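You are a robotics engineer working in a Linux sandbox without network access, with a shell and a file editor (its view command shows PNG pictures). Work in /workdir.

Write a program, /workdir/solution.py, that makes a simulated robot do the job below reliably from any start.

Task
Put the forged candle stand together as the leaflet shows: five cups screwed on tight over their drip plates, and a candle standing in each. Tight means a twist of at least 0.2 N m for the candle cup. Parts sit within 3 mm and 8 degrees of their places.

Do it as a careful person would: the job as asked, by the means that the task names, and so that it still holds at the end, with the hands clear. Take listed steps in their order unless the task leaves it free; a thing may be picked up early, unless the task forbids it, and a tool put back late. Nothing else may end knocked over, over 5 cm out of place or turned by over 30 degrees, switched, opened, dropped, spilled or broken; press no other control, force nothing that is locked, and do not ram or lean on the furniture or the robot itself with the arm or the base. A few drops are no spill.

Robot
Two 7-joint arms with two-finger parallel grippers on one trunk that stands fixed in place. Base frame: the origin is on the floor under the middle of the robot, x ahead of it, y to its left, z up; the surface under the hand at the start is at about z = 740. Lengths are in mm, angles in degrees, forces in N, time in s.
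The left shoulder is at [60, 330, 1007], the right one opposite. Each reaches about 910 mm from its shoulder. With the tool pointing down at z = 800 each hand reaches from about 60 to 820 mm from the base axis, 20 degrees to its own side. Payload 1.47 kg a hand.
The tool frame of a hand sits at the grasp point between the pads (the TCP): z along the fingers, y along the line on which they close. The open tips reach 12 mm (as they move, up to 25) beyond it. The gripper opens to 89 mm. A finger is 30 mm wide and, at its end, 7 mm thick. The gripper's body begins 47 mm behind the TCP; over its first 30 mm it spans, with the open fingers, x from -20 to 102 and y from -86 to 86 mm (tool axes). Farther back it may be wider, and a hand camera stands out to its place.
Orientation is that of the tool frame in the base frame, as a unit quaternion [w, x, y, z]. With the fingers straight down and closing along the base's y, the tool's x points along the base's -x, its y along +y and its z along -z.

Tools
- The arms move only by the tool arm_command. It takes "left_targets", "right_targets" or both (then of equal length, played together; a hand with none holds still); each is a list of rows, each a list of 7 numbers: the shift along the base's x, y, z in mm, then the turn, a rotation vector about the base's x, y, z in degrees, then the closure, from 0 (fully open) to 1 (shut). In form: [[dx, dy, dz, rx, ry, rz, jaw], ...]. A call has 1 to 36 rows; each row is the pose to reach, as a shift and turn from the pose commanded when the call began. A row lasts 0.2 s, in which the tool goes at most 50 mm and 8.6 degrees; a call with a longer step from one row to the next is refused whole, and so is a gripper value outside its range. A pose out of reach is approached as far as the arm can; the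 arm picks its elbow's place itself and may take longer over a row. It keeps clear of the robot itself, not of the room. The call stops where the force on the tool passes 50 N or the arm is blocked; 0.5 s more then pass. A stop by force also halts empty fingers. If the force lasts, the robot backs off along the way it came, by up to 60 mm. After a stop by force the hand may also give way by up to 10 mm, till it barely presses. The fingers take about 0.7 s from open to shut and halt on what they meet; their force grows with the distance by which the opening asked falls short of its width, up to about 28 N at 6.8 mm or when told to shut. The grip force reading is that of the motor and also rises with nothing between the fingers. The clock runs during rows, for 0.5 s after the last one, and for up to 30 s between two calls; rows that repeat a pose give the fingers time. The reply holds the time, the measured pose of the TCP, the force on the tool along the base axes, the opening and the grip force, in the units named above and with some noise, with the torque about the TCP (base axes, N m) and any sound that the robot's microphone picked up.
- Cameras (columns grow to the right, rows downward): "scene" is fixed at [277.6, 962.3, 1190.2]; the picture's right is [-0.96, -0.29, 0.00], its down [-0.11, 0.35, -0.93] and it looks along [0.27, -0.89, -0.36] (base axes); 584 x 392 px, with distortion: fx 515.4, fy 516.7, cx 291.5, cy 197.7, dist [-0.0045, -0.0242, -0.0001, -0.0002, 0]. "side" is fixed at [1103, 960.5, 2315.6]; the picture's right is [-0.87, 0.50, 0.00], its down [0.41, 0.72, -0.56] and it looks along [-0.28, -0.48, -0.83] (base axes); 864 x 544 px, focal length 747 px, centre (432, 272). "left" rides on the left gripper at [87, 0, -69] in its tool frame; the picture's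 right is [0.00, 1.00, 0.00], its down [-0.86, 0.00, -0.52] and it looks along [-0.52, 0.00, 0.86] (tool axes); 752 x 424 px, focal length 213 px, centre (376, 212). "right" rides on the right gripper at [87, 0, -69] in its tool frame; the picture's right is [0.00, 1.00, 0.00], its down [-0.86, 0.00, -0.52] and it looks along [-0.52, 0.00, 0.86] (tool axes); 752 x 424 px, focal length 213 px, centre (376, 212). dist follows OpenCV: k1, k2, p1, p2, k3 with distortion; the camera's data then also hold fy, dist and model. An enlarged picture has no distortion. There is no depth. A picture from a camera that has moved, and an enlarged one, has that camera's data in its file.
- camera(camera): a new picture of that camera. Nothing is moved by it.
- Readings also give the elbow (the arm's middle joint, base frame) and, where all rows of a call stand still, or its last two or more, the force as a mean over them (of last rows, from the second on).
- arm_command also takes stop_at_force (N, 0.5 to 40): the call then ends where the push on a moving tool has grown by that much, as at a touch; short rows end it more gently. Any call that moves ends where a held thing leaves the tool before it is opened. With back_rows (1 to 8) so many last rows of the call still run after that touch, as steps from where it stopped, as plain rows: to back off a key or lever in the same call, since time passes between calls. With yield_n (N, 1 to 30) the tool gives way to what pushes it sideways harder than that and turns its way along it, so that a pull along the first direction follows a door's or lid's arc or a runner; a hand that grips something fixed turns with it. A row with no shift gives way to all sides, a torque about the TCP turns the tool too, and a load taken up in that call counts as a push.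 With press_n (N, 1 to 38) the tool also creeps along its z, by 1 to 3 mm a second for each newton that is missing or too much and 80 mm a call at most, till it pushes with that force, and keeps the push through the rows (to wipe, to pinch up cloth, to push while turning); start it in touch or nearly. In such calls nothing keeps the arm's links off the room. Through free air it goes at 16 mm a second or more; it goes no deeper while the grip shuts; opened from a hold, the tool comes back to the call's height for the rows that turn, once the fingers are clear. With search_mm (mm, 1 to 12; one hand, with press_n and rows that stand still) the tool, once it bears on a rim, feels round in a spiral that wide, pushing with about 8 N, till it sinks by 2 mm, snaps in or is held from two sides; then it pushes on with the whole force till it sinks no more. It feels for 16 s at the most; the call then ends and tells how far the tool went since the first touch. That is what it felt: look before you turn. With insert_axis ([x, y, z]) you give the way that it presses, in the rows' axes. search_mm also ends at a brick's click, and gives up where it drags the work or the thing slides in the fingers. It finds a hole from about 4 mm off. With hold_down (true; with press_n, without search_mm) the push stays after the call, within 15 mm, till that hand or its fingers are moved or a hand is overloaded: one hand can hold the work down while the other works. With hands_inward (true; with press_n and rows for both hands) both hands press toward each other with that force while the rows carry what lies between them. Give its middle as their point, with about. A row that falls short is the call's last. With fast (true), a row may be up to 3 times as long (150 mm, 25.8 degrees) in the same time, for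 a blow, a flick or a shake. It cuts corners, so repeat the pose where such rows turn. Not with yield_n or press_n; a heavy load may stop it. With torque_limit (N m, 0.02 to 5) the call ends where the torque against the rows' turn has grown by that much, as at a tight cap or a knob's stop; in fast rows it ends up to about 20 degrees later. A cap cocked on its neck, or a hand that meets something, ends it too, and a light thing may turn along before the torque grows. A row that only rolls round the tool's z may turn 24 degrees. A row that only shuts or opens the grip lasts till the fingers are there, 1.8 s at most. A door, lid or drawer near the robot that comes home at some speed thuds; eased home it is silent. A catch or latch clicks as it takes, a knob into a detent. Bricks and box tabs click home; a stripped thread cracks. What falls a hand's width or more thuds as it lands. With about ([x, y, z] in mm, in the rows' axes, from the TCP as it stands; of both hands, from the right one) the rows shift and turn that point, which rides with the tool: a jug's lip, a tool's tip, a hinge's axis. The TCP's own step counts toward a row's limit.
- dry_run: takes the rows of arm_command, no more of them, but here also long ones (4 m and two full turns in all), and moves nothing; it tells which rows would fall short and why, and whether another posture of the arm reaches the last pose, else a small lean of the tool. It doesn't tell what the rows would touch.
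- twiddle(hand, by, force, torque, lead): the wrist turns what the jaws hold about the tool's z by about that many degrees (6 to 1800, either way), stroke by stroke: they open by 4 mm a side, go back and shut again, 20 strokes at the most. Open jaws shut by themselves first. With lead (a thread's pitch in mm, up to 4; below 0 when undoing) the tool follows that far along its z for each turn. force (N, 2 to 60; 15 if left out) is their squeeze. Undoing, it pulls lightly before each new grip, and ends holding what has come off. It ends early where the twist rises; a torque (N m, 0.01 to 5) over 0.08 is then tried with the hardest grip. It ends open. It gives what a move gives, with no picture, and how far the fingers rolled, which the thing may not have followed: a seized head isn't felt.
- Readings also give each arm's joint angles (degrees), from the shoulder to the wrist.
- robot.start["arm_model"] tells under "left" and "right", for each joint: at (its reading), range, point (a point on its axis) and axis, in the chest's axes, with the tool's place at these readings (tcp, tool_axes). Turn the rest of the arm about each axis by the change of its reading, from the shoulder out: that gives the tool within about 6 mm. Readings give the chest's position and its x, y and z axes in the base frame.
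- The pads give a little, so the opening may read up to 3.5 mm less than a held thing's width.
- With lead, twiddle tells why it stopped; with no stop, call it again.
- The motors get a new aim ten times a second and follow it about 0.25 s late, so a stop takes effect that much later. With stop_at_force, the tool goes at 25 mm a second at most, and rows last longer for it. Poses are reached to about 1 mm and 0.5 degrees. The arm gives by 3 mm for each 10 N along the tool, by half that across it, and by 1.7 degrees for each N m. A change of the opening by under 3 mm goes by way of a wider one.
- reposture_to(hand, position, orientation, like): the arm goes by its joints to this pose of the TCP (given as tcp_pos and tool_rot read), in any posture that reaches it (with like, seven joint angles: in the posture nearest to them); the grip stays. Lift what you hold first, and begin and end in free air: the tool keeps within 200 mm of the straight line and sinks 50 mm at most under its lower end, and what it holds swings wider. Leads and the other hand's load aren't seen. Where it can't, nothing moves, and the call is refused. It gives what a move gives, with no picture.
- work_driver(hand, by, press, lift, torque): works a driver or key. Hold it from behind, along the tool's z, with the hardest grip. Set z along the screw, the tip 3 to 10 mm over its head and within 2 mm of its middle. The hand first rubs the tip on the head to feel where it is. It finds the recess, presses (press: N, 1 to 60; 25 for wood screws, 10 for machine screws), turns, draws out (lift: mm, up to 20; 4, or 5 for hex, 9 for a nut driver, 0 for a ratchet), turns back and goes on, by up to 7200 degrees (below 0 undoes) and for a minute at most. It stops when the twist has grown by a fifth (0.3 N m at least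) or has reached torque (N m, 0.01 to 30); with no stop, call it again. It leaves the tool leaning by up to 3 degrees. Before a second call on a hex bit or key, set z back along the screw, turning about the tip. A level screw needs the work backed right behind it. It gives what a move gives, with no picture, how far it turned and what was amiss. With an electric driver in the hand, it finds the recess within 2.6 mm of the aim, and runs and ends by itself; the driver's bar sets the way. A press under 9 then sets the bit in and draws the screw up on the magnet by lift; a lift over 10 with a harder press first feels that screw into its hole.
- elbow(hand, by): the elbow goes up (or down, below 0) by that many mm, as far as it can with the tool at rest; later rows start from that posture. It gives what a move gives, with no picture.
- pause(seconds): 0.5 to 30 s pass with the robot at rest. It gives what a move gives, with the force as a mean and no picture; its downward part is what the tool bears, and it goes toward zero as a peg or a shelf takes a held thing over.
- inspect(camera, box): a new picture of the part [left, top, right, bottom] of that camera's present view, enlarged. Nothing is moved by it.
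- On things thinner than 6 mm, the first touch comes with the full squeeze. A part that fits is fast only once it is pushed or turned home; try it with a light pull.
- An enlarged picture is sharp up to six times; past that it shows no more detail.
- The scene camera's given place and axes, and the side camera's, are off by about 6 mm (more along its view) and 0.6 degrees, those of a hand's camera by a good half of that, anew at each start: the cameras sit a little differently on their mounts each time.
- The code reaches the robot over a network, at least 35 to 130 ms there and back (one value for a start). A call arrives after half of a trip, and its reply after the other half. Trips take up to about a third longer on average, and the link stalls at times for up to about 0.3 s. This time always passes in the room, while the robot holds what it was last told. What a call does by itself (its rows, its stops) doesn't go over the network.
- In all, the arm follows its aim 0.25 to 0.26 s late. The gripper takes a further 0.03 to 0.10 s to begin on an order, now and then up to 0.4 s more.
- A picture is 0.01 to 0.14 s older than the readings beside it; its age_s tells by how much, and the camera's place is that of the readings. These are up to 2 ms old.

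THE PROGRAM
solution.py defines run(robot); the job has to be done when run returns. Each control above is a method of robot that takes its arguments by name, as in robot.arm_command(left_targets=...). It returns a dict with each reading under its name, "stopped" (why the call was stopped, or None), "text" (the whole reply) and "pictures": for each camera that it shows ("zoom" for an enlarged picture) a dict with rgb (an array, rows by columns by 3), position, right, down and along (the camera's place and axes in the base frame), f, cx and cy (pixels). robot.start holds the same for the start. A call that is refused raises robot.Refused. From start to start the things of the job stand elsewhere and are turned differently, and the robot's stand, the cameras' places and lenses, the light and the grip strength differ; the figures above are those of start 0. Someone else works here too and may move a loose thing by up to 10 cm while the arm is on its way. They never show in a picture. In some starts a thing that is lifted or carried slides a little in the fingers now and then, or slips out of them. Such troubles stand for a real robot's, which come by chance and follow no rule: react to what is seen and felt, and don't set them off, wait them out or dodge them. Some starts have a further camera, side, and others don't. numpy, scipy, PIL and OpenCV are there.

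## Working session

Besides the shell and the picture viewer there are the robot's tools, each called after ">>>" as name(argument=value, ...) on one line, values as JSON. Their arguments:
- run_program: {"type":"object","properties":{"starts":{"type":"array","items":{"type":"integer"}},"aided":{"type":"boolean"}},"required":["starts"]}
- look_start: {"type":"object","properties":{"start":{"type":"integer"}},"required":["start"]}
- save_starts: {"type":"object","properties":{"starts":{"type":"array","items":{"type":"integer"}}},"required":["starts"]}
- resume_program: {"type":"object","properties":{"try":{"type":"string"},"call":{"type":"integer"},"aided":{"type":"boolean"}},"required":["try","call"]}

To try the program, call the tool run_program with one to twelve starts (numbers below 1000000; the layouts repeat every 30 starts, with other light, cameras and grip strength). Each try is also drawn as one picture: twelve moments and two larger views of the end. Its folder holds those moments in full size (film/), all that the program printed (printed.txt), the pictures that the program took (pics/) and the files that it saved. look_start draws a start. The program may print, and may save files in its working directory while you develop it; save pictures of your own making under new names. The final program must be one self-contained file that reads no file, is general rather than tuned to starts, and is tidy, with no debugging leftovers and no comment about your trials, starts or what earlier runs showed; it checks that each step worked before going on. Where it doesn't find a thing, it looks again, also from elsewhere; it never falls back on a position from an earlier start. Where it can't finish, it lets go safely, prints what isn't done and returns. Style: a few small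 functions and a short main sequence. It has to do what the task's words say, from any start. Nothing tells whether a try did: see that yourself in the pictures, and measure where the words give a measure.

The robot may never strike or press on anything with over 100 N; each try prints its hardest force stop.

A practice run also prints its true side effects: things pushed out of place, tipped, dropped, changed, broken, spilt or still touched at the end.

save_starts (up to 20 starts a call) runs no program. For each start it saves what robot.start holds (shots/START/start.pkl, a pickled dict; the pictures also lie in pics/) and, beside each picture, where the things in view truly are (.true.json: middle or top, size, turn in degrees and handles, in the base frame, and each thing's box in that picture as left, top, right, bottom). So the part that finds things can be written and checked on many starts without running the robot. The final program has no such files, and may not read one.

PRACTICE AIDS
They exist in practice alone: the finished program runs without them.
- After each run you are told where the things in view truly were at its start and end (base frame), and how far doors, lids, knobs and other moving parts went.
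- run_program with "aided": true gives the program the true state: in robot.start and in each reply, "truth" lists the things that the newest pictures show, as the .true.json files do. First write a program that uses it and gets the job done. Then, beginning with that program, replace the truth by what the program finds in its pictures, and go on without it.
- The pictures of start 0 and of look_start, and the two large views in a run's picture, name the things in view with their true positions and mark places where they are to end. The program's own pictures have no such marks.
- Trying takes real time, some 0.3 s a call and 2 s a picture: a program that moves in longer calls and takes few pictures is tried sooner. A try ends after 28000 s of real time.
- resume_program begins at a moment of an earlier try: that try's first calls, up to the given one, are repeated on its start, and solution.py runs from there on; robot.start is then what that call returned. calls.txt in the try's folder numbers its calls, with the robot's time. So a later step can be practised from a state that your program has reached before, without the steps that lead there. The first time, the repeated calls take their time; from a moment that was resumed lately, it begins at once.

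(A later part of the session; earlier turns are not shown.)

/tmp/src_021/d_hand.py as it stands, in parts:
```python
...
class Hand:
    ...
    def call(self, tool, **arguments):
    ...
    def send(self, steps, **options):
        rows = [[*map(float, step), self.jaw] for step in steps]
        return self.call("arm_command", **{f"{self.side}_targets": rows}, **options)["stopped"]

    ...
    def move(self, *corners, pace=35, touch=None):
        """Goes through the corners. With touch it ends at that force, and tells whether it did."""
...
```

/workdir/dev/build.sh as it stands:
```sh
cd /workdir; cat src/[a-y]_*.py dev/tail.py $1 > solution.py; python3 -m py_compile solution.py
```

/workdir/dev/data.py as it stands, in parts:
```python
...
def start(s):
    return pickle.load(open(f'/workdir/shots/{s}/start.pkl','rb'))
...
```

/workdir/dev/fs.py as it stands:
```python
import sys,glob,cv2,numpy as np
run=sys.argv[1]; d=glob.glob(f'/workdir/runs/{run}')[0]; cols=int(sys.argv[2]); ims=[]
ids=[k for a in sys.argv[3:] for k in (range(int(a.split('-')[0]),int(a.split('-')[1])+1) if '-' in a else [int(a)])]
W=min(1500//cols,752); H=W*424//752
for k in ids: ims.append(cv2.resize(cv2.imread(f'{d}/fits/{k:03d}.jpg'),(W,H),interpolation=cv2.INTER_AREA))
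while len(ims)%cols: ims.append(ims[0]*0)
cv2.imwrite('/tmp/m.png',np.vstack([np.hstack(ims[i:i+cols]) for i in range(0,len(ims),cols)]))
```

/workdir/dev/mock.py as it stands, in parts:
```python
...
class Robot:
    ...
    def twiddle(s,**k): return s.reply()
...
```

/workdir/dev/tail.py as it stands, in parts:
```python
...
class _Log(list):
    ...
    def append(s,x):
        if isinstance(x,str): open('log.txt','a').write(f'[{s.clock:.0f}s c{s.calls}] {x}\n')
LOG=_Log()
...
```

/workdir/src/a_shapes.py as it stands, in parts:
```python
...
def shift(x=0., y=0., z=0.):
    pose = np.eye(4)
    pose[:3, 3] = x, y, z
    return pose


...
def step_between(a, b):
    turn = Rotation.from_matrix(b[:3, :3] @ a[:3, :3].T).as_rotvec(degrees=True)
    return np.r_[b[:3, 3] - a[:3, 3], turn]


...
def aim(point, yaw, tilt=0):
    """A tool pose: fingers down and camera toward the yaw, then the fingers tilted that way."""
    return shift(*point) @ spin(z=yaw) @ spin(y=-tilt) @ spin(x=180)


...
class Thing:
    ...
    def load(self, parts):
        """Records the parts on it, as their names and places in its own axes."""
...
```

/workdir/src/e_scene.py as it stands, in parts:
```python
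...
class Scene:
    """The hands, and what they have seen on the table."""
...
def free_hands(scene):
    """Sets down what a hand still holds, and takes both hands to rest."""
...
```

View /tmp/m.png

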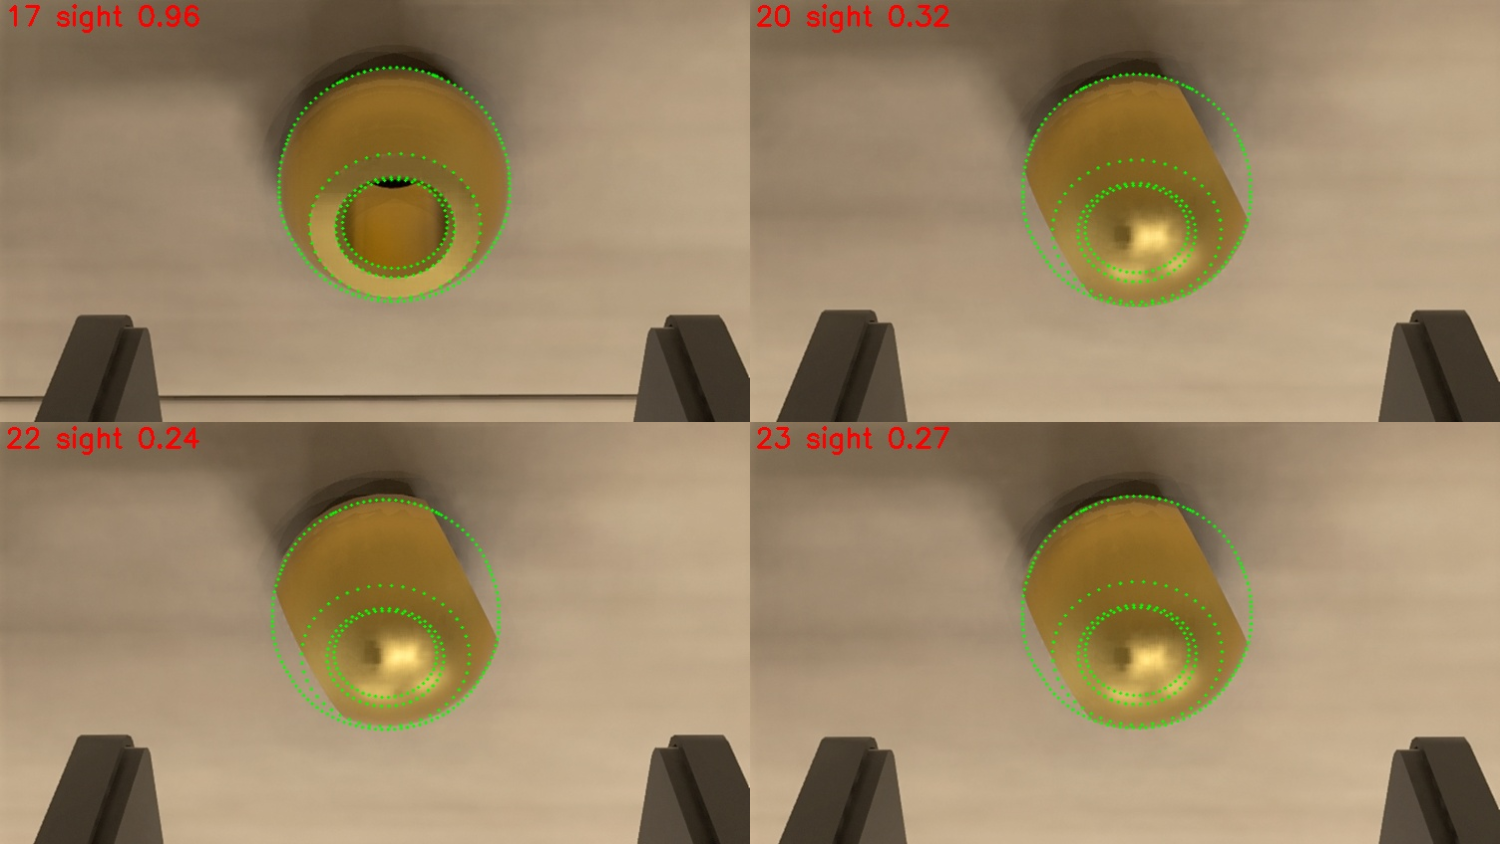

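```bash
cd /workdir && awk '/c23[0-9]\]/{f=1} /c30[0-9]\]/{f=0} f' runs/025_start3/log.txt | cut -c1-170; grep -E "c(23[5-8])\]" runs/025_start3/moves.txt | cut -c1-150; echo; grep -B9 -A9 "long arm left" runs/025_start5/log.txt | sed 's/stops so far.*N |//' | cut -c1-170;  grep -E "c(13[1-3])\]" runs/025_start5/moves.txt | cut -c1-150; python3 dev/fs.py 025_start3 2 47 48 49 51
```

```text
[402s c230]   fit#40 confirm 0.88 at [430.6 -53.2 909.1] moved [ 0.2  0.4  1.1  0.4 -0.4  0. ]
[402s c230] confirm plate: score 0.88 off [ 0.2  0.4  1.1  0.4 -0.4  0. ]
[402s c230] mount plate cpu 53
[402s c230] take plate right [ 764.  -118.8  777.6] yaw 15 tilt 15
[408s c233]   fit#41 sight 0.92 at [ 760.3 -119.2  756. ] moved [-0.9  0.3  0.   0.   0.   0. ]
[415s c238] NOTE stopped in row 2 (right hand): the held thing left the tool; the commanded pose is now the measured one
[415s c238] TROUBLE the plate left the fingers
[415s c238] free_hands  cpu 54
[474s c272] stand 0.61
[496s c275]   fit#42 confirm 0.13 at [482.1  89.5 867. ] moved [-0.6 -1.2 -5.  -9.6  0.3  0. ]
[496s c275] confirm plate: score 0.13 off [-0.6 -1.2 -5.  -9.6  0.3  0. ]
[500s c277]   fit#43 confirm 0.22 at [482.8  91.2 860.5] moved [  0.2   0.6 -11.5  -2.6  -0.8  -0. ]
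[500s c277] confirm plate: score 0.22 off [  0.2   0.6 -11.5  -2.6  -0.8  -0. ]
[503s c279]   fit#44 confirm 0.94 at [381.   19.1 931.3] moved [ 0.4  0.7  1.3  0.4 -0.4  0. ]
[503s c279] confirm plate: score 0.94 off [ 0.4  0.7  1.3  0.4 -0.4  0. ]
[506s c281]   fit#45 confirm 0.87 at [332.2  91.3 909.2] moved [ 1.1  0.1  1.2  0.2 -0.4 -0. ]
[506s c281] confirm plate: score 0.87 off [ 1.1  0.1  1.2  0.2 -0.4 -0. ]
[509s c283]   fit#46 confirm 0.89 at [431.1 -53.1 909.1] moved [ 1.   1.2  1.1  0.5 -0.3  0. ]
[509s c283] confirm plate: score 0.89 off [ 1.   1.2  1.1  0.5 -0.3  0. ]
[509s c283] found 12 of 12 lacking {} lowest candle [400 445 745] 2 0.90; candle [405 388 745] 2 0.91; candle [420 279 745] 1 0.95
[509s c283] mount plate cpu 82
[509s c283] take plate right [ 754.9 -141.1  777.6] yaw 30 tilt 15
[518s c286]   fit#47 sight 0.52 at [ 754.4 -139.9  756. ] moved [2.  2.6 0.  0.  0.  0. ]
[528s c292]   fit#48 check_hold 0.29 at [482.   90.2 919.4] moved [-0.1  0.8 -0.5 -3.6  3.2 -0.3]
[528s c292] TROUBLE the plate has moved in the fingers
[528s c292] free_hands  cpu 83
[529s c293] put_down plate at [610. 138. 740.]
[596s c332] stand 0.61
[618s c335]   fit#49 confirm 0.12 at [482.   89.4 868.2] moved [-0.8 -1.2 -3.8 -8.1  1.6 -0. ]
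[618s c335] confirm plate: score 0.12 off [-0.8 -1.2 -3.8 -8.1  1.6 -0. ]
[623s c337]   fit#50 confirm 0.21 at [483.3  90.5 864. ] moved [ 0.4 -0.1 -8.  -2.3  4.7 -0. ]
[623s c337] confirm plate: score 0.21 off [ 0.4 -0.1 -8.  -2.3  4.7 -0. ]
[625s c339]   fit#51 confirm 0.93 at [380.6  19.3 931.1] moved [-0.1  0.8  1.1  0.4 -0.4  0. ]
[625s c339] confirm plate: score 0.93 off [-0.1  0.8  1.1  0.4 -0.4  0. ]
[628s c341]   fit#52 confirm 0.90 at [332.3  91.5 909.6] moved [ 1.   0.1  1.6  0.8 -0.2  0. ]
[628s c341] confirm plate: score 0.90 off [ 1.   0.1  1.6  0.8 -0.2  0. ]
[631s c343]   fit#53 confirm 0.89 at [430.8 -53.1 909.2] moved [ 0.8  1.2  1.2  0.7 -0.5 -0. ]
[631s c343] confirm plate: score 0.89 off [ 0.8  1.2  1.2  0.7 -0.5 -0. ]
[631s c343] found 12 of 12 lacking {} lowest candle [400 445 745] 2 0.88; candle [405 390 745] 2 0.89; candle [420 280 745] 1 0.96
[631s c343] mount plate cpu 114
[631s c343] take plate left [610.5 138.8 764.5] yaw -15 tilt 0
[647s c347]   fit#54 sight 1.12 at [611.  138.8 740. ] moved [0.5 0.  0.  0.  0.  0. ]
[656s c353]   fit#55 check_hold 1.05 at [482.   91.6 923.1] moved [-0.  -0.   0.8 -0.7  0.7 -0.5]
[656s c353]   fit#56 line_up 1.02 at [380.7  18.9 740. ] moved [0.1 0.3 0.  0.  0.  0. ]
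[659s c356] lower plate: entry 10 end -2.0 left -0.6 miss [ 0.2 -0.4 -0.6  0.   0.2  0.2] F [-0.7 -0.1  2.2]
[663s c360]   fit#57 confirm 0.92 at [483.3  89.8 872.5] moved [ 0.5 -0.7  0.5 -0.5  0.2  0. ]
[663s c360] confirm plate: score 0.92 off [ 0.5 -0.7  0.5 -0.5  0.2  0. ]
[663s c360] mount plate cpu 116
[663s c360] take plate right [ 733.2 -205.4  774.3] yaw 15 tilt 0
[674s c364]   fit#58 sight 0.85 at [ 733.  -205.2  756. ] moved [-0.2  0.1  0.   0.   0.   0. ]
[686s c370]   fit#59 check_hold 0.96 at [278.8 -54.3 923.5] moved [ 0.3  0.2  0.5 -0.2 -0.7 -0.2]
[686s c370]   fit#60 line_up 0.98 at [379.7  18.5 740. ] moved [-1.  -0.1  0.   0.   0.   0. ]
[689s c373] lower plate: entry 10 end -2.0 left -0.9 miss [-0.2  0.9 -0.9  0.2 -0.1 -0.1] F [-0.6  0.8  3.5]
[693s c377]   fit#61 confirm 0.83 at [278.4 -51.7 873.2] moved [-0.   1.7  1.2  0.4 -0.2 -0. ]
[693s c377] confirm plate: score 0.83 off [-0.   1.7  1.2  0.4 -0.2 -0. ]
[693s c377] mount cup cpu 119
[693s c377] take cup right [538.5 -56.5 778.7] yaw 15 tilt 0
[698s c380]   fit#62 sight 0.89 at [537.9 -56.5 740. ] moved [-0.6  0.   0.   0.   0.   0. ]
[707s c386]   fit#63 check_hold 0.92 at [382.4  18.  968.9] moved [ 0.1 -0.  -0.1  0.2 -0.2  0. ]
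[707s c386]   fit#64 line_up 0.90 at [380.4  18.6 740. ] moved [-0.3  0.   0.   0.   0.   0. ]
[707s c386]   fit#65 line_up 0.97 at [379.9  17.9 740. ] moved [-0.5 -0.7  0.   0.   0.   0. ]
[710s c389] lower cup: entry 8.5 end -2.0 left 3.2 miss [ 0.1  0.7  3.2 -0.3 -0.1 -0.1] F [0.  0.3 0.4]
[743s c390] twiddle  | fingers rolled: 202.0 | strokes: 7 | stopped: the arm has no room for the strokes z 971.9
[771s c391] twiddle  | fingers rolled: 2.0 | strokes: 5 | stopped: the arm has no room for the strokes z 971.9
[799s c392] twiddle  | fingers rolled: 2.0 | strokes: 5 | stopped: the arm has no room for the strokes z 971.9
[827s c393] twiddle  | fingers rolled: 2.0 | strokes: 5 | stopped: the arm has no room for the strokes z 971.9
[827s c393] TROUBLE the cup does not get tight
[827s c393] free_hands  cpu 121
[886s c428] stand 0.57
[909s c431]   fit#66 confirm 0.96 at [380.2  18.2 934.5] moved [-0.4 -0.2  3.   0.   0.   0. ]
[909s c431] confirm cup: score 0.96 off [-0.4 -0.2  3.   0.   0.   0. ]
[909s c431] take cup right [380.6  18.4 970.2] yaw 45 tilt 0
[913s c434]   fit#67 sight 0.75 at [378.7  17.1 931.5] moved [-1.9 -1.3  0.   0.   0.   0. ]
[984s c438] twiddle  | fingers rolled: 924.0 | strokes: 8 | stopped: the twist at the wrist rose to the torque asked for z 969.3
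[988s c442]   fit#68 confirm 0.93 at [332.5  89.6 909.4] moved [ 1.2 -1.7  1.4  0.2 -0.4 -0. ]
[988s c442] confirm plate: score 0.93 off [ 1.2 -1.7  1.4  0.2 -0.4 -0. ]
[992s c444]   fit#69 confirm 0.89 at [431.  -53.2 908.7] moved [ 1.   1.2  0.7  0.2 -0.1  0. ]
[992s c444] confirm plate: score 0.89 off [ 1.   1.2  0.7  0.2 -0.1  0. ]
[995s c446]   fit#70 confirm 0.96 at [482.5  90.  873. ] moved [-0.3 -0.5  1.   0.7  0.2 -0. ]
[995s c446] confirm plate: score 0.96 off [-0.3 -0.5  1.   0.7  0.2 -0. ]
[1000s c448]   fit#71 confirm 0.93 at [278.4 -52.2 872.9] moved [-0.1  1.4  0.9  0.3 -0.   0. ]
[1000s c448] confirm plate: score 0.93 off [-0.1  1.4  0.9  0.3 -0.   0. ]
[1000s c448] found 9 of 9 lacking {} lowest candle [406 391 745] 0 0.91; candle [399 446 745] 1 0.91; candle [420 280 745] 1 0.96
[1000s c448] mount cup cpu 149
[1000s c448] take cup right [ 417.2 -199.9  778.7] yaw 15 tilt 0
[1009s c451]   fit#72 sight 0.89 at [ 416.7 -199.4  740. ] moved [-0.5  0.5  0.   0.   0.   0. ]
[1019s c457]   fit#73 check_hold 0.88 at [333.4  89.8 945.6] moved [-0.1 -0.3  0.1  0.  -0.3 -0.1]
[1019s c457]   fit#74 line_up 0.82 at [380.2  17.3 740. ] moved [-0.5 -1.2  0.   0.   0.   0. ]
[1019s c457]   fit#75 line_up 0.91 at [379.6  17.4 740. ] moved [-0.6  0.1  0.   0.   0.   0. ]
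[1023s c460] lower cup: entry 8.5 end -2.0 left 2.6 miss [ 0.2 -0.3  2.6  0.   0.1 -0.1] F [ 0.  -0.4  1. ]
[1084s c461] twiddle  | fingers rolled: 1090.0 | strokes: 7 z 948.5
[1104s c462] twiddle  | fingers rolled: 1.0 | strokes: 2 | stopped: the twist at the wrist rose to the torque asked for z 948.5
[1108s c466]   fit#76 confirm 0.92 at [330.4  90.8 909.9] moved [-0.8 -0.5  0.4  0.   0.   0. ]
[1108s c466] confirm cup: score 0.92 off [-0.8 -0.5  0.4  0.   0.   0. ]
[1108s c466] mount cup cpu 152
[1108s c466] take cup right [ 515.4 -150.8  778.7] yaw 15 tilt 0
[1115s c469]   fit#77 sight 0.90 at [ 514.5 -150.6  740. ] moved [-0.9  0.1  0.   0.   0.   0. ]
[1123s c475]   fit#78 check_hold 0.95 at [431.3 -54.3 946.2] moved [ 0.3  0.1  0.4 -0.1 -0.3 -0.3]
[1123s c475]   fit#79 line_up 0.90 at [381.5  19.  740. ] moved [0.8 0.6 0.  0.  0.  0. ]
[1123s c475]   fit#80 line_up 0.93 at [381.3  18.8 740. ] moved [-0.2 -0.2  0.   0.   0.   0. ]
[1127s c478] lower cup: entry 8.5 end -2.0 left 3.1 miss [-0.2  0.1  3.1 -0.1  0.2 -0. ] F [-0.1  0.5  0.9]
[1189s c479] twiddle  | fingers rolled: 1100.0 | strokes: 7 z 948.3
[1209s c480] twiddle  | fingers rolled: 10.0 | strokes: 2 | stopped: the twist at the wrist rose to the torque asked for z 948.6
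[1213s c484]   fit#81 confirm 0.99 at [430.5 -54.  909.3] moved [ 0.5  0.4 -0.2  0.   0.   0. ]
[1213s c484] confirm cup: score 0.99 off [ 0.5  0.4 -0.2  0.   0.   0. ]
[1213s c484] mount cup cpu 155
[1213s c484] take cup left [578.  273.3 778.7] yaw 0 tilt 0
[1223s c488]   fit#82 sight 0.92 at [578.  273.5 740. ] moved [-0.   0.2  0.   0.   0.   0. ]
[1232s c494]   fit#83 check_hold 1.16 at [483.7  89.8 910.4] moved [ 0.5 -0.2  0.3  0.2  0.2 -0.2]
[1232s c494]   fit#84 line_up 0.71 at [381.4  18.1 740. ] moved [ 0.8 -0.4  0.   0.   0.   0. ]
[1232s c494]   fit#85 line_up 0.80 at [381.4  18.2 740. ] moved [-0.   0.1  0.   0.   0.   0. ]
[1235s c497] lower cup: entry 8.5 end -2.0 left 3.4 miss [ 0.   0.2  3.4 -0.  -0.  -0.1] F [ 0.2  0.2 -2.3]
[1299s c498] twiddle  | fingers rolled: 1100.0 | strokes: 7 z 912.8
[1319s c499] twiddle  | fingers rolled: 1.0 | strokes: 2 | stopped: the twist at the wrist rose to the torque asked for z 912.9
[1323s c503]   fit#86 confirm 0.96 at [483.3  90.7 873.8] moved [0.5 0.2 0.3 0.  0.  0. ]
[1323s c503] confirm cup: score 0.96 off [0.5 0.2 0.3 0.  0.  0. ]
[1323s c503] mount cup cpu 158
[1323s c503] take cup left [537.6 376.8 778.7] yaw 0 tilt 0
[1328s c506]   fit#87 sight 0.95 at [537.7 377.5 740. ] moved [0.1 0.6 0.  0.  0.  0. ]
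[1340s c513]   fit#88 check_hold 1.02 at [278.7 -53.2 910.5] moved [ 0.   0.   0.2  0.   0.  -0.2]
[1340s c513]   fit#89 line_up 0.92 at [381.2  20.1 740. ] moved [0.6 1.7 0.  0.  0.  0. ]
[1340s c513]   fit#90 line_up 0.99 at [381.   20.2 740. ] moved [-0.2  0.   0.   0.   0.   0. ]
[1344s c516] lower cup: entry 8.5 end -2.0 left 3.2 miss [ 0.4 -0.4  3.2  0.1  0.1 -0.1] F [1.2 0.8 1.9]
[1406s c517] twiddle  | fingers rolled: 1050.0 | strokes: 7 z 912.3
[1428s c518] twiddle  | fingers rolled: 55.0 | strokes: 2 | stopped: the twist at the wrist rose to the torque asked for z 912.2
[1432s c522]   fit#91 confirm 0.99 at [278.6 -52.8 874.1] moved [0.1 0.8 0.6 0.  0.  0. ]
[1432s c522] confirm cup: score 0.99 off [0.1 0.8 0.6 0.  0.  0. ]
[1432s c522] mount candle cpu 161
[1432s c522] take candle left [425.7 224.2 812. ] yaw -45 tilt 0
[1438s c525]   fit#92 sight 1.02 at [427.9 222.7 745. ] moved [ 2.4 -1.5  0.  -0.7 -0.6  0. ]
[1448s c531]   fit#93 check_hold 0.92 at [277.6 -52.4 936. ] moved [-1.3  2.4 -0.7  0.2 -0.1 -0.4]
[1448s c531]   fit#94 line_up 1.05 at [380.6  19.5 740. ] moved [-0.  1.  0.  0.  0.  0.]
[1452s c534] lower candle: entry 21.5 end -2.0 left -0.1 miss [-0.4 -0.1 -0.1  0.1 -0.1  0.4] F [0.4 0.4 0.6]
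[1456s c538]   fit#95 confirm 1.23 at [279.1 -53.6 888.1] moved [ 0.6 -0.   2.1 -0.2 -0.1 -0. ]
[1456s c538] confirm candle: score 1.23 off [ 0.6 -0.   2.1 -0.2 -0.1 -0. ]
[1456s c538] mount candle cpu 163
[1456s c538] take candle left [418.9 280.  812. ] yaw -45 tilt 0
[1462s c541]   fit#96 sight 1.02 at [422.  277.2 745.1] moved [ 2.1 -2.4  0.1 -1.6 -0.7  0. ]
[1470s c547]   fit#97 check_hold 0.90 at [477.7  90.6 936. ] moved [-3.9  1.5  0.7  0.9  2.5 -0.2]
[1470s c547]   fit#98 line_up 1.12 at [381.   18.9 740. ] moved [0.3 0.5 0.  0.  0.  0. ]
[1474s c550] lower candle: entry 21.5 end -2.0 left 0.4 miss [ 0.2  0.1  0.4 -0.  -0.1  0.2] F [-1.   0.7 -0.4]
[1478s c554]   fit#99 confirm 1.00 at [484.6  90.4 885.4] moved [ 1.8 -0.1 -0.6 -0.3 -0.6  0. ]
[1478s c554] confirm candle: score 1.00 off [ 1.8 -0.1 -0.6 -0.3 -0.6  0. ]
[1478s c554] mount candle cpu 165
[1478s c554] take candle left [412.4 335.4 812. ] yaw -45 tilt 0
[1484s c557]   fit#100 sight 1.09 at [414.2 333.6 745. ] moved [ 1.4 -2.7 -0.  -1.4 -0.   0. ]
[1494s c563]   fit#101 check_hold 0.98 at [428.5 -53.9 971.8] moved [-2.5  1.5  0.1 -0.5  0.4 -0.1]
[1494s c563]   fit#102 line_up 1.10 at [382.3  19.6 740. ] moved [1.6 1.2 0.  0.  0.  0. ]
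[1498s c566] lower candle: entry 21.5 end -2.0 left 0.2 miss [-0.2 -0.3  0.2  0.3  0.3 -0. ] F [-2.9  1.7  0.3]
[1502s c570]   fit#103 confirm 0.97 at [433.2 -54.7 923.2] moved [ 3.2 -0.3  1.2 -1.1 -1.  -0. ]
[1502s c570] confirm candle: score 0.97 off [ 3.2 -0.3  1.2 -1.1 -1.  -0. ]
[1502s c570] mount candle cpu 168
[1502s c570] take candle left [405.3 390.8 812. ] yaw 60 tilt 0
[1510s c574]   fit#104 sight 0.98 at [406.3 393.4 745. ] moved [ 0.6  2.8  0.   0.7  0.1 -0. ]
[1520s c580]   fit#105 check_hold 1.13 at [328.7  92.7 972.3] moved [-1.8  1.6  0.6  0.5  0.3  0.1]
[1520s c580]   fit#106 line_up 1.10 at [380.6  18.4 740. ] moved [ 0. -0.  0.  0.  0.  0.]
[1524s c583] lower candle: entry 21.5 end -2.0 left 1.0 miss [-0.2  0.3  1.  -0.  -0.2  0.1] F [ 0.5  0.7 -0.4]
[1528s c587]   fit#107 confirm 1.24 at [332.7  90.1 923.4] moved [ 1.4 -1.2  1.4 -0.7 -0.6 -0. ]
[1528s c587] confirm candle: score 1.24 off [ 1.4 -1.2  1.4 -0.7 -0.6 -0. ]
[1528s c587] mount candle cpu 170
[1528s c587] take candle left [398.2 446.2 812. ] yaw 15 tilt 0
[1534s c590]   fit#108 sight 1.00 at [400.6 447.3 745. ] moved [ 1.9  1.7 -0.   0.8 -0.1 -0. ]
[1544s c596]   fit#109 check_hold 1.08 at [377.4  19.7 992. ] moved [-1.5  2.3  0.2  0.5 -0.5  0.2]
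[1544s c596]   fit#110 line_up 1.12 at [380.9  19.1 740. ] moved [0.2 0.6 0.  0.  0.  0. ]
[1548s c599] lower candle: entry 21.5 end -2.0 left 0.3 miss [-0.1  0.   0.3 -0.1 -0.3 -0.1] F [0.1 0.2 0.5]
[1552s c603]   fit#111 confirm 1.21 at [382.9  17.8 946.2] moved [ 2.3 -0.7  2.2 -0.4 -0.5  0. ]
[1552s c603] confirm candle: score 1.21 off [ 2.3 -0.7  2.2 -0.4 -0.5  0. ]
[1556s c605]   fit#112 confirm 1.28 at [279.4 -53.6 888.1] moved [ 0.9 -0.   2.1 -0.1 -0.  -0. ]
[1556s c605] confirm candle: score 1.28 off [ 0.9 -0.   2.1 -0.1 -0.  -0. ]
[1560s c607]   fit#113 confirm 0.96 at [484.2  89.9 887. ] moved [ 1.4 -0.6  1.  -0.2 -0.1 -0. ]
[1560s c607] confirm candle: score 0.96 off [ 1.4 -0.6  1.  -0.2 -0.1 -0. ]
[1563s c609]   fit#114 confirm 0.93 at [433.2 -54.4 923.2] moved [ 3.2 -0.   1.2 -1.  -1.1 -0. ]
[1563s c609] confirm candle: score 0.93 off [ 3.2 -0.   1.2 -1.  -1.1 -0. ]
[1567s c611]   fit#115 confirm 1.22 at [332.7  90.  923.7] moved [ 1.5 -1.3  1.7 -0.6 -0.5  0. ]
[1567s c611] confirm candle: score 1.22 off [ 1.5 -1.3  1.7 -0.6 -0.5  0. ]
[1570s c613]   fit#116 confirm 1.22 at [382.7  17.7 945.9] moved [ 2.  -0.7  1.9 -0.4 -0.5  0. ]
[1570s c613] confirm candle: score 1.22 off [ 2.  -0.7  1.9 -0.4 -0.5  0. ]
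[1570s c613] free_hands  cpu 177
[1578s c617] end cpu 178 rss 299
[411s c235] right n=2 [  9.9   3.1 -38.5  -0.   -0.1   0.    0.2] -> [763.1, -117.5, 776.1] w=70.9 F=[-0.2, -0.5, 1.0] T=[0.0, -0.03, 0.03] q=[ -6  63
[413s c236] right n=1 [0. 0. 0. 0. 0. 0. 1.] -> [763.0, -117.8, 775.9] w=52.9 F=[0.2, -0.8, -0.5] T=[-0.01, 0.01, -0.03] q=[ -6  63  38  66 -44  48  2
[414s c237] right n=3 [-0.2  0.1 34.1  0.1  0.2 -0.1  1. ] -> [763.2, -117.3, 810.4] w=41.7 F=[0.3, 0.0, 0.1] T=[-0.01, -0.01, -0.01] q=[ -6  60  39  
[415s c238] right n=13 [-277.7  211.5  130.9   -0.     0.    35.     1. ] -> [763.3, -117.3, 810.7] w=0.0 F=[-0.7, 0.3, -0.2] T=[0.04, -0.02, -0.02] q

[205s c98] mount sleeve cpu 35
[205s c98] take sleeve left [658.   90.  808.5] yaw -15 tilt 0
[216s c102]   fit#5 sight 0.81 at [657.5  89.9 740. ] moved [-0.5 -0.1  0.   0.   0.   0. ]
[225s c108]   fit#6 check_hold 0.86 at [381.3 -83.5 970.5] moved [ 0.5 -0.3  0.7  0.1 -0.1 -0.3]
[225s c108]   fit#7 line_up 1.20 at [381.4 -82.7 740. ] moved [0.7 0.4 0.  0.  0.  0. ]
[232s c111] lower sleeve: entry 177 end 66.7 left 66.4 miss [-0.1 -0.6 66.4  0.   0.   0.3] F [-0.6 -0.8 -2.4]
[237s c115]   fit#8 confirm 0.71 at [381.3 -82.6 764.4] moved [0.6 0.6 0.4 0.  0.  0. ]
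[237s c115] confirm sleeve: score 0.71 off [0.6 0.6 0.4 0.  0.  0. ]
[237s c115] mount long arm cpu 37
[237s c115] take long arm left [849.9 242.9 803.1] yaw -30 tilt 25
[246s c118]   fit#9 sight 0.81 at [865.9 119.4 740. ] moved [ 0.7  0.6  0.   0.   0.  -0. ]
[257s c125]   fit#10 sight 0.74 at [776.5 148.4 740. ] moved [ 0.6 -0.1  0.   0.   0.   0.3]
[257s c125] take long arm left [776.5 148.6 771.4] yaw -83 tilt 25
[261s c128]   fit#11 sight 0.89 at [777.5 148.2 740. ] moved [ 1.  -0.2  0.   0.   0.  -0.2]
[270s c133] NOTE  stopped in row 11 (left hand): the held thing left the tool; the commanded pose is now the measured one
[270s c133] TROUBLE the long arm left the fingers
[270s c133] free_hands  cpu 42
[329s c167] stand 0.86
[338s c169]   fit#12 look_down_post 0.70 at [380.6 -83.1 740. ] moved [ 0.3 -0.3  0.   0.   0.   0. ]
[338s c169]   turned 1.37 yaw -58.7
[344s c172]   fit#13 confirm 0.06 at [380.5 -82.7 826.7] moved [-0.3  0.4  0.7  0.5 -0.1  1.3]
[344s c172] confirm long arm: score 0.06 off [-0.3  0.4  0.7  0.5 -0.1  1.3]
[349s c174]   fit#14 confirm 0.09 at [381.5 -83.2 821.1] moved [ 0.8 -0.1 -4.9  0.1 -1.1 -1.8]
[349s c174] confirm long arm: score 0.09 off [ 0.8 -0.1 -4.9  0.1 -1.1 -1.8]
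[349s c174] found 19 of 19 lacking {} lowest candle [527 430 745] 2 1.04; short arm [674 258 740] 0 1.05; candle [524 207 745] 1 1.11
[349s c174] mount long arm cpu 62
[349s c174] take long arm left [655.1  84.9 767.1] yaw -92 tilt 0
[373s c179]   fit#15 sight 0.67 at [655.6  85.  740. ] moved [ 0.5  0.1  0.   0.   0.  -0.3]
[382s c185]   fit#16 check_hold 0.63 at [379.7 -82.  967.9] moved [-0.4  1.1 -0.7  0.3  0.5 -0.2]
[382s c185]   fit#17 line_up 1.21 at [381.1 -82.9 740. ] moved [0.4 0.2 0.  0.  0.  0. ]
[388s c188] lower long arm: entry 115 end 45.1 left 46.1 miss [ 0.2  0.5 46.1  0.2  0.2  0.1] F [-0.9  2.9 -2.7]
[392s c192]   fit#18 confirm 0.89 at [381.5 -82.8 826. ] moved [ 0.8  0.3 -0.   0.8 -0.4  0.3]
[392s c192] confirm long arm: score 0.89 off [ 0.8  0.3 -0.   0.8 -0.4  0.3]
[392s c192] mount collar cpu 65
[392s c192] take collar left [461.6 339.4 770.4] yaw 0 tilt 15
[400s c195]   fit#19 sight 0.86 at [458.7 339.5 740. ] moved [0.  0.1 0.  0.  0.  0. ]
[266s c131] left n=1 [0. 0. 0. 0. 0. 0. 1.] -> [776.9, 148.0, 770.5] w=29.9 F=[0.7, -0.8, 0.3] T=[0.01, 0.01, 0.0] q=[-12  76  49  48 -26  60 -69] sto
[267s c132] left n=3 [-0.   0.1 34.5 -0.1 -0.1  0.1  1. ] -> [776.5, 147.7, 804.4] w=29.9 F=[0.0, 0.7, -4.0] T=[-0.05, -0.03, -0.01] q=[-12  73  49  4
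[270s c133] left n=17 [-396.2 -231.2  194.3   -0.    -0.1   24.2    1. ] -> [562.5, 20.9, 912.0] w=0.0 F=[-1.0, -2.8, 1.4] T=[0.21, -0.05, 0.04] q=[-3
```

View /tmp/m.png

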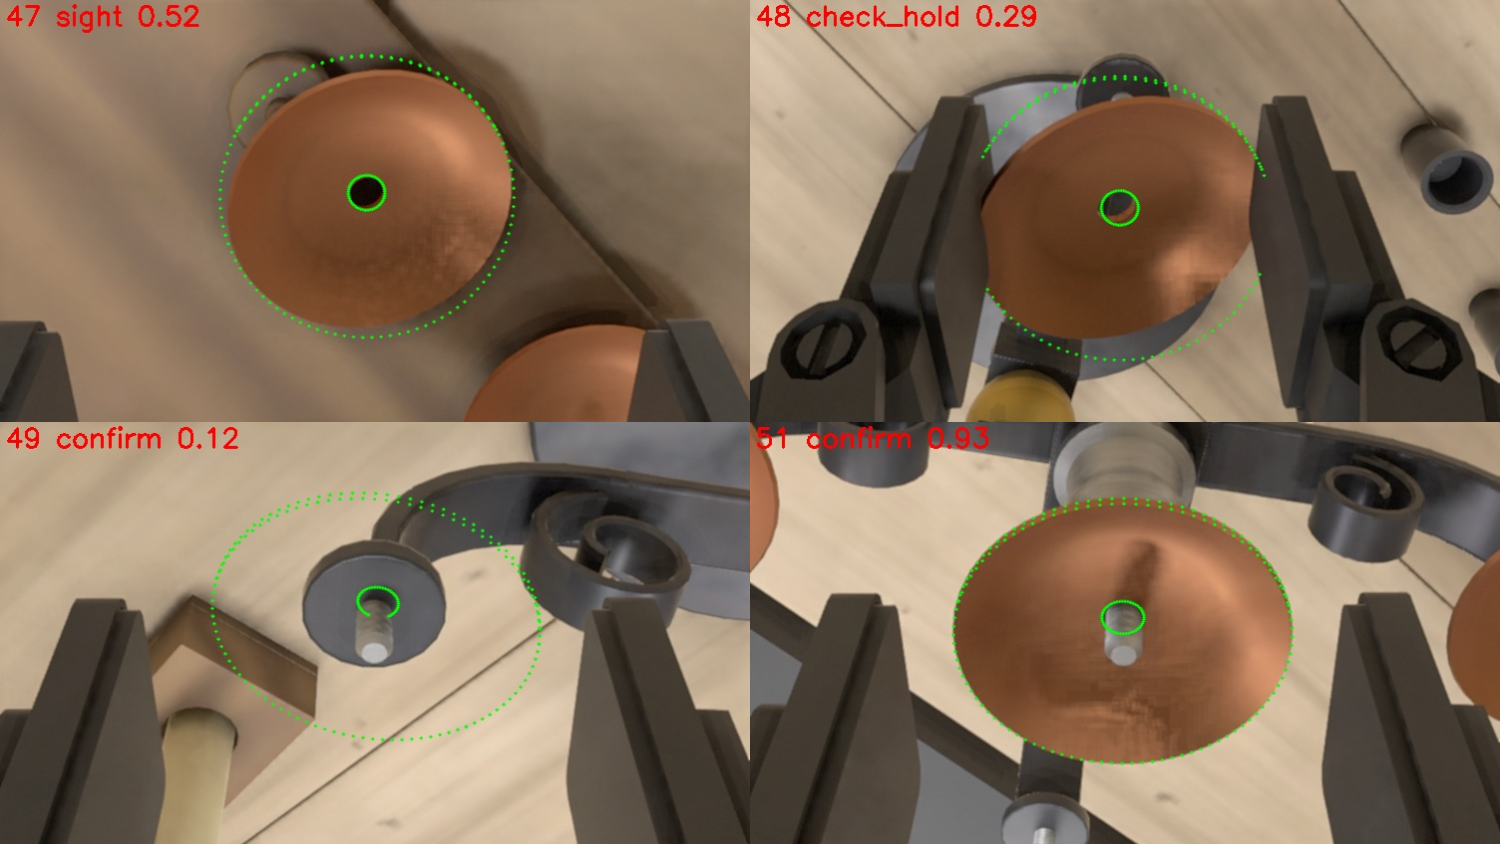

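```bash
cd /workdir && cat > /tmp/t.py <<'E'
import re,glob
for d in sorted(glob.glob('runs/02[45]_*')):
    M={}
    for l in open(d+'/moves.txt'):
        m=re.match(r'\[\d+s c(\d+)\] (\w+) .*-> (\[.*?\]) .*q=(\[.*?\])',l); M[int(m[1])]=m.groups()[1:]
    prev=-5
    for l in open(d+'/log.txt'):
        m=re.match(r'\[\d+s c(\d+)\] twiddle.*rolled: (\S+) . strokes: (\d+)(.*)',l)
        if m:
            c=int(m[1])
            if c-prev>1: print(d[5:],*M[max(k for k in M if k<c)],m[2],m[3],'NOROOM'*('room' in l))
            prev=c
E
python3 /tmp/t.py | sed 's/  */ /g'; python3 -c "
import pickle;s=pickle.load(open('shots/0/start.pkl','rb'));print([j['range'] for j in s['arm_model']['right']['joints']] if 'joints' in s['arm_model']['right'] else s['arm_model']['right'])" | cut -c1-400
```

```text
024_start0 right [382.1, -119.1, 973.0] [-82 31 124 131 -27 70 21] 1050.0 7 
024_start0 right [437.8, -50.5, 951.9] [-44 41 97 116 -43 75 33] 1090.0 7 
024_start0 right [439.1, -49.8, 948.1] [ 6 2 30 118 -1 60 -12] 2.0 2 
024_start0 right [327.3, -184.9, 953.7] [ -2 -37 27 149 17 66 -6] 1066.0 8 
024_start0 right [478.1, -197.8, 915.1] [-14 -3 31 129 2 53 -5] 1060.0 7 
024_start0 right [286.2, -38.4, 916.3] [ 16 -20 35 142 13 55 -9] 1090.0 7 
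025_start2 right [380.2, 58.4, 973.9] [-81 -10 128 108 8 66 -5] 1090.0 7 
025_start2 right [468.3, 68.3, 951.7] [-90 -33 120 92 29 72 -25] 1081.0 8 
025_start2 right [293.3, 49.9, 949.7] [-30 -27 80 122 29 67 -28] 1020.0 7 
025_start2 right [392.8, -64.8, 915.9] [ 12 -5 26 131 3 54 2] 1050.0 7 
025_start2 right [368.2, 184.4, 914.9] [ 39 30 25 88 -13 65 2] 1060.0 7 
025_start3 right [380.1, 18.5, 972.2] [-35 30 94 114 -31 72 22] 202.0 7 NOROOM
025_start3 right [379.7, 18.0, 971.5] [-48 -14 90 115 15 66 -9] 924.0 8 
025_start3 right [331.3, 91.3, 951.6] [-66 -13 119 111 13 64 -3] 1090.0 7 
025_start3 right [430.7, -53.6, 951.2] [-55 -9 89 119 10 62 -7] 1100.0 7 
025_start3 left [482.6, 91.1, 915.8] [ -9 8 40 119 -6 55 9] 1100.0 7 
025_start3 left [278.2, -52.4, 915.3] [-17 -9 75 128 10 54 -2] 1050.0 7 
025_start4 right [382.1, -40.4, 974.7] [-91 10 136 123 -8 64 1] 1050.0 7 
025_start4 right [355.2, 42.4, 950.0] [-29 26 90 116 -29 67 26] 1040.0 7 
025_start4 right [407.8, -124.6, 949.4] [ 8 -12 21 132 5 59 -6] 1052.0 9 
025_start4 right [502.3, -2.6, 915.9] [-10 28 55 101 -25 64 21] 1050.0 7 
025_start4 right [262.1, -77.5, 913.9] [ 26 -28 25 150 13 56 -7] 1100.0 7 
025_start5 right [381.7, -82.6, 972.9] [-45 -44 67 126 41 78 -27] 1100.0 7 
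025_start5 right [456.3, -37.4, 950.6] [-13 8 52 114 -7 61 11] 1040.0 7 
025_start5 right [304.3, -130.2, 952.5] [ 20 -32 18 147 10 63 -17] 1086.0 8 
025_start5 right [444.7, -190.4, 914.2] [ -4 -9 24 135 4 53 0] 1060.0 7 
025_start5 right [316.4, 24.0, 914.9] [ 25 -3 29 129 2 54 -8] 1060.0 7 
025_start6 right [378.3, 37.7, 973.3] [-55 -16 97 112 17 67 -9] 1090.0 7 
025_start6 right [377.9, 124.7, 951.8] [-77 -29 120 96 27 71 -23] 1074.0 8 
025_start6 right [379.1, -51.0, 951.6] [-26 -17 62 127 18 62 -19] 1110.0 7 
025_start6 right [503.5, 37.4, 914.7] [ 5 29 43 95 -22 64 9] 1060.0 7 
025_start6 right [253.1, 37.3, 915.0] [ 27 -9 34 134 6 52 -3] 1041.0 9 
{'at': [81.61, -30.51, -48.06, 120.91, -22.52, 81.26, -138.55], 'range': [[-175.0, 175.0], [-116.0, 118.0], [-175.0, 175.0], [-3.0, 181.0], [-175.0, 175.0], [-95.0, 178.0], [-175.0, 175.0]], 'point': [[60.0, -330.0, 0.0], [60.0, -330.0, 0.0], [38.3, -477.2, 252.4], [81.3, -453.0, 270.2], [363.0, -244.1, 289.2], [363.0, -244.1, 289.2], [420.1, -193.9, 192.2]], 'axis': [[0.0, 0.0, 1.0], [-0.9893, 0.
```

```bash
cd /workdir && grep -A7 "lower candle: entry 21.5 end -2.0 left 4.2" runs/025_start2/log.txt | cut -c1-150; python3 dev/fs.py 025_start2 3 29 79 81 82; cp /tmp/m.png /tmp/m1.png; python3 dev/fs.py 025_start4 3 17 28 7; python3 -c "
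import cv2,numpy as np
a=cv2.imread('/tmp/m1.png');b=cv2.imread('/tmp/m.png');h=a.shape[0]//2;a[h:,500:]=b[:,500:];cv2.imwrite('/tmp/m.png',a)"
cat > /tmp/x.py <<'E'
def experiment(robot):
    sc=Scene(robot); free_hands(sc); h=sc.hands[1]
    for p in ((380,18,1000),(470,-150,1000)):
        T=aim(p,15); h.move(T); o=[]
        def rd(tag): o.append(f'{tag}{step_between(T,h.pose)[:3].round(1)}')
        rd('arr')
        for i in range(3): h.send([np.zeros(6)]); rd('0')
        for i in range(3): h.call('pause',seconds=.5); rd('p')
        for i in range(4): T=shift(z=-10)@T; h.send([[0,0,-10,0,0,0]]); rd('d')
        for i in range(3): T=shift(z=10)@T; h.send([[0,0,10,0,0,0]]); rd('u')
        for i in range(5): h.send([-step_between(T,h.pose)]); rd('c')
        for i in range(3): T=shift(z=-10)@T; h.send([[0,0,-10,0,0,0]],stop_at_force=5); rd('t')
        LOG.append(' '.join(o))
    T=aim((380.1,18.5,972.2),15)
    for k in range(2):
        h.call('reposture_to',hand='right',position=T[:3,3].tolist(),orientation=np.roll(Rotation.from_matrix(T[:3,:3]).as_quat(),1).tolist(),like=[-35,30,94,114,-31,72,22])
        if k: r=h.call('elbow',hand='right',by=200)
        r=h.call('pause',seconds=.5); LOG.append(f"{r['right_joint angles']} {r['right_elbow']}")
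        try: r=h.call('twiddle',hand='right',by=500,lead=1,torque=.4); LOG.append(r['text'].split(']]')[-1].replace('\n','|')+str(r['right_joint angles']))
        except Trouble as t: LOG.append(str(t))
E
sh dev/build.sh /tmp/x.py
```

```text
[954s c349] lower candle: entry 21.5 end -2.0 left 4.2 miss [ 0.6 -1.3  4.2  0.  -0.2 -0.1] F [0.3 0.7 0.6]
[958s c353]   fit#81 confirm 0.35 at [393.6 -61.8 881.8] moved [ 3.6  2.9 -4.2  0.8 -1.4  0. ]
[958s c353] confirm candle: score 0.35 off [ 3.6  2.9 -4.2  0.8 -1.4  0. ]
[963s c355]   fit#82 confirm 0.34 at [393.8 -66.7 886.5] moved [ 3.9 -2.   0.5 -0.  -1.7 -0. ]
[963s c355] confirm candle: score 0.34 off [ 3.9 -2.   0.5 -0.  -1.7 -0. ]
[963s c355] TROUBLE the candle does not sit on its place
[963s c355] free_hands  cpu 70
[1026s c391] stand 0.64
```

View /tmp/m.png

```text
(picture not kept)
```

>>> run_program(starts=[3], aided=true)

```text
start 3: the program ran to its end; ended at 61 s after 55 calls; force stops 0; side effects: none; picture: runs/026_start3/film.png
truly, at the start (base frame, mm): candle stand foot middle [687.0, 111.0, 840.0], turned 35.0 degrees; twisted sleeve middle [599.0, 603.0, 771.0], turned 129.0 degrees; long scrolled arm middle [886.0, 373.0, 768.0], turned -17.0 degrees; brass collar middle [537.0, 508.0, 753.0], turned -111.0 degrees; short scrolled arm middle [899.0, 193.0, 765.0], turned -62.0 degrees; bright spindle middle [700.0, 306.0, 763.0], turned -2.0 degrees; drip plate middle [700.0, -51.0, 760.0], turned -108.0 degrees; candle middle [398.0, 447.0, 791.0], turned -83.0 degrees; drip plate middle [671.0, -136.0, 760.0], turned -108.0 degrees; candle middle [405.0, 391.0, 791.0], turned -83.0 degrees; drip plate middle [643.0, -221.0, 760.0], turned -108.0 degrees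; candle middle [412.0, 336.0, 791.0], turned -83.0 degrees; drip plate middle [762.0, -119.0, 760.0], turned -108.0 degrees; candle middle [419.0, 280.0, 791.0], turned -83.0 degrees; drip plate middle [733.0, -204.0, 760.0], turned -108.0 degrees; candle middle [426.0, 224.0, 791.0], turned -83.0 degrees
truly, at the end (base frame, mm): candle stand foot middle [687.0, 111.0, 840.0], turned 35.0 degrees; twisted sleeve middle [599.0, 603.0, 771.0], turned 129.0 degrees; long scrolled arm middle [886.0, 373.0, 768.0], turned -17.0 degrees; brass collar middle [537.0, 508.0, 753.0], turned -111.0 degrees; short scrolled arm middle [899.0, 193.0, 765.0], turned -62.0 degrees; bright spindle middle [700.0, 306.0, 763.0], turned -2.0 degrees; drip plate middle [700.0, -51.0, 760.0], turned -108.0 degrees; candle middle [398.0, 447.0, 791.0], turned -83.0 degrees; drip plate middle [671.0, -136.0, 760.0], turned -108.0 degrees; candle middle [405.0, 391.0, 791.0], turned -83.0 degrees; drip plate middle [643.0, -221.0, 760.0], turned -108.0 degrees; candle middle [412.0, 336.0, 791.0], turned -83.0 degrees; drip plate middle [762.0, -119.0, 760.0], turned -108.0 degrees; candle middle [419.0, 280.0, 791.0], turned -83.0 degrees; drip plate middle [733.0, -204.0, 760.0], turned -108.0 degrees; candle middle [426.0, 224.0, 791.0], turned -83.0 degrees
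```

```bash
cd /workdir && cat runs/026_start3/log.txt | sed 's/  */ /g' | cut -c1-700
```

```text
[0s c0] free_hands cpu 1
[31s c26] arr[-1.2 -0.7 1.5] 0[-0.7 -1. 1.6] 0[-0.7 -1. 1.7] 0[-0.7 -1. 1.6] p[-0.7 -1. 1.7] p[-0.7 -1. 1.7] p[-0.7 -1. 1.7] d[-0.9 -0.5 0.7] d[-0.1 -0.4 0.2] d[-0.2 -0.8 0.2] d[ 0.2 -0.5 0.3] u[ 0.9 -0.1 -0.3] u[ 0.3 -0.1 0.3] u[-0.4 -0.9 0.4] c[0.5 0.1 0.1] c[0.5 0.3 0.2] c[-0.5 -0.1 -0.4] c[0. 0.3 0. ] c[-0.5 0.3 -0.1] t[-0.3 -0.2 0.5] t[ 0.4 -0.4 0.3] t[-0.2 -0.8 0.1]
[50s c48] arr[-1.6 1.5 1.3] 0[-1.5 1.6 1.2] 0[-1.5 1.6 1.2] 0[-1.5 1.6 1.2] p[-1.5 1.6 1.2] p[-1.5 1.6 1.2] p[-1.5 1.6 1.2] d[-0.7 0.8 1.7] d[-0.8 1.2 1.4] d[-0.7 1. 1.1] d[-1.2 0.5 1.9] u[-0.6 1.6 1.5] u[-2. 1.2 2. ] u[-2.1 0.8 1.3] c[ 0.8 0.6 -0.3] c[-0.2 0. 0.9] c[ 0.3 -0.3 -1.5] c[ 0.3 -0.6 0.2] c[-0.2 0.4 0.2] t[-0.2 0. 0.2] t[-0.7 -0.5 -0.2] t[-0.2 -0.3 -0.1]
[53s c50] [-36.4, 19.2, 91.4, 114.5, -21.0, 67.5, 48.5] [168.4, -343.2, 1282.6]
[56s c51] |fingers rolled: 0.0|strokes: 0|stopped: the jaws are shut, and hold nothing[-36.4, 19.2, 91.4, 114.5, -21.0, 67.5, 48.5]
[59s c54] [-36.9, 11.9, 88.9, 115.0, -13.2, 65.4, 42.6] [140.0, -323.6, 1294.0]
[61s c55] |fingers rolled: 0.0|strokes: 0|stopped: the jaws are shut, and hold nothing[-36.9, 11.9, 88.9, 115.0, -13.2, 65.4, 42.6]
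[61s c55] end cpu 2 rss 94
```

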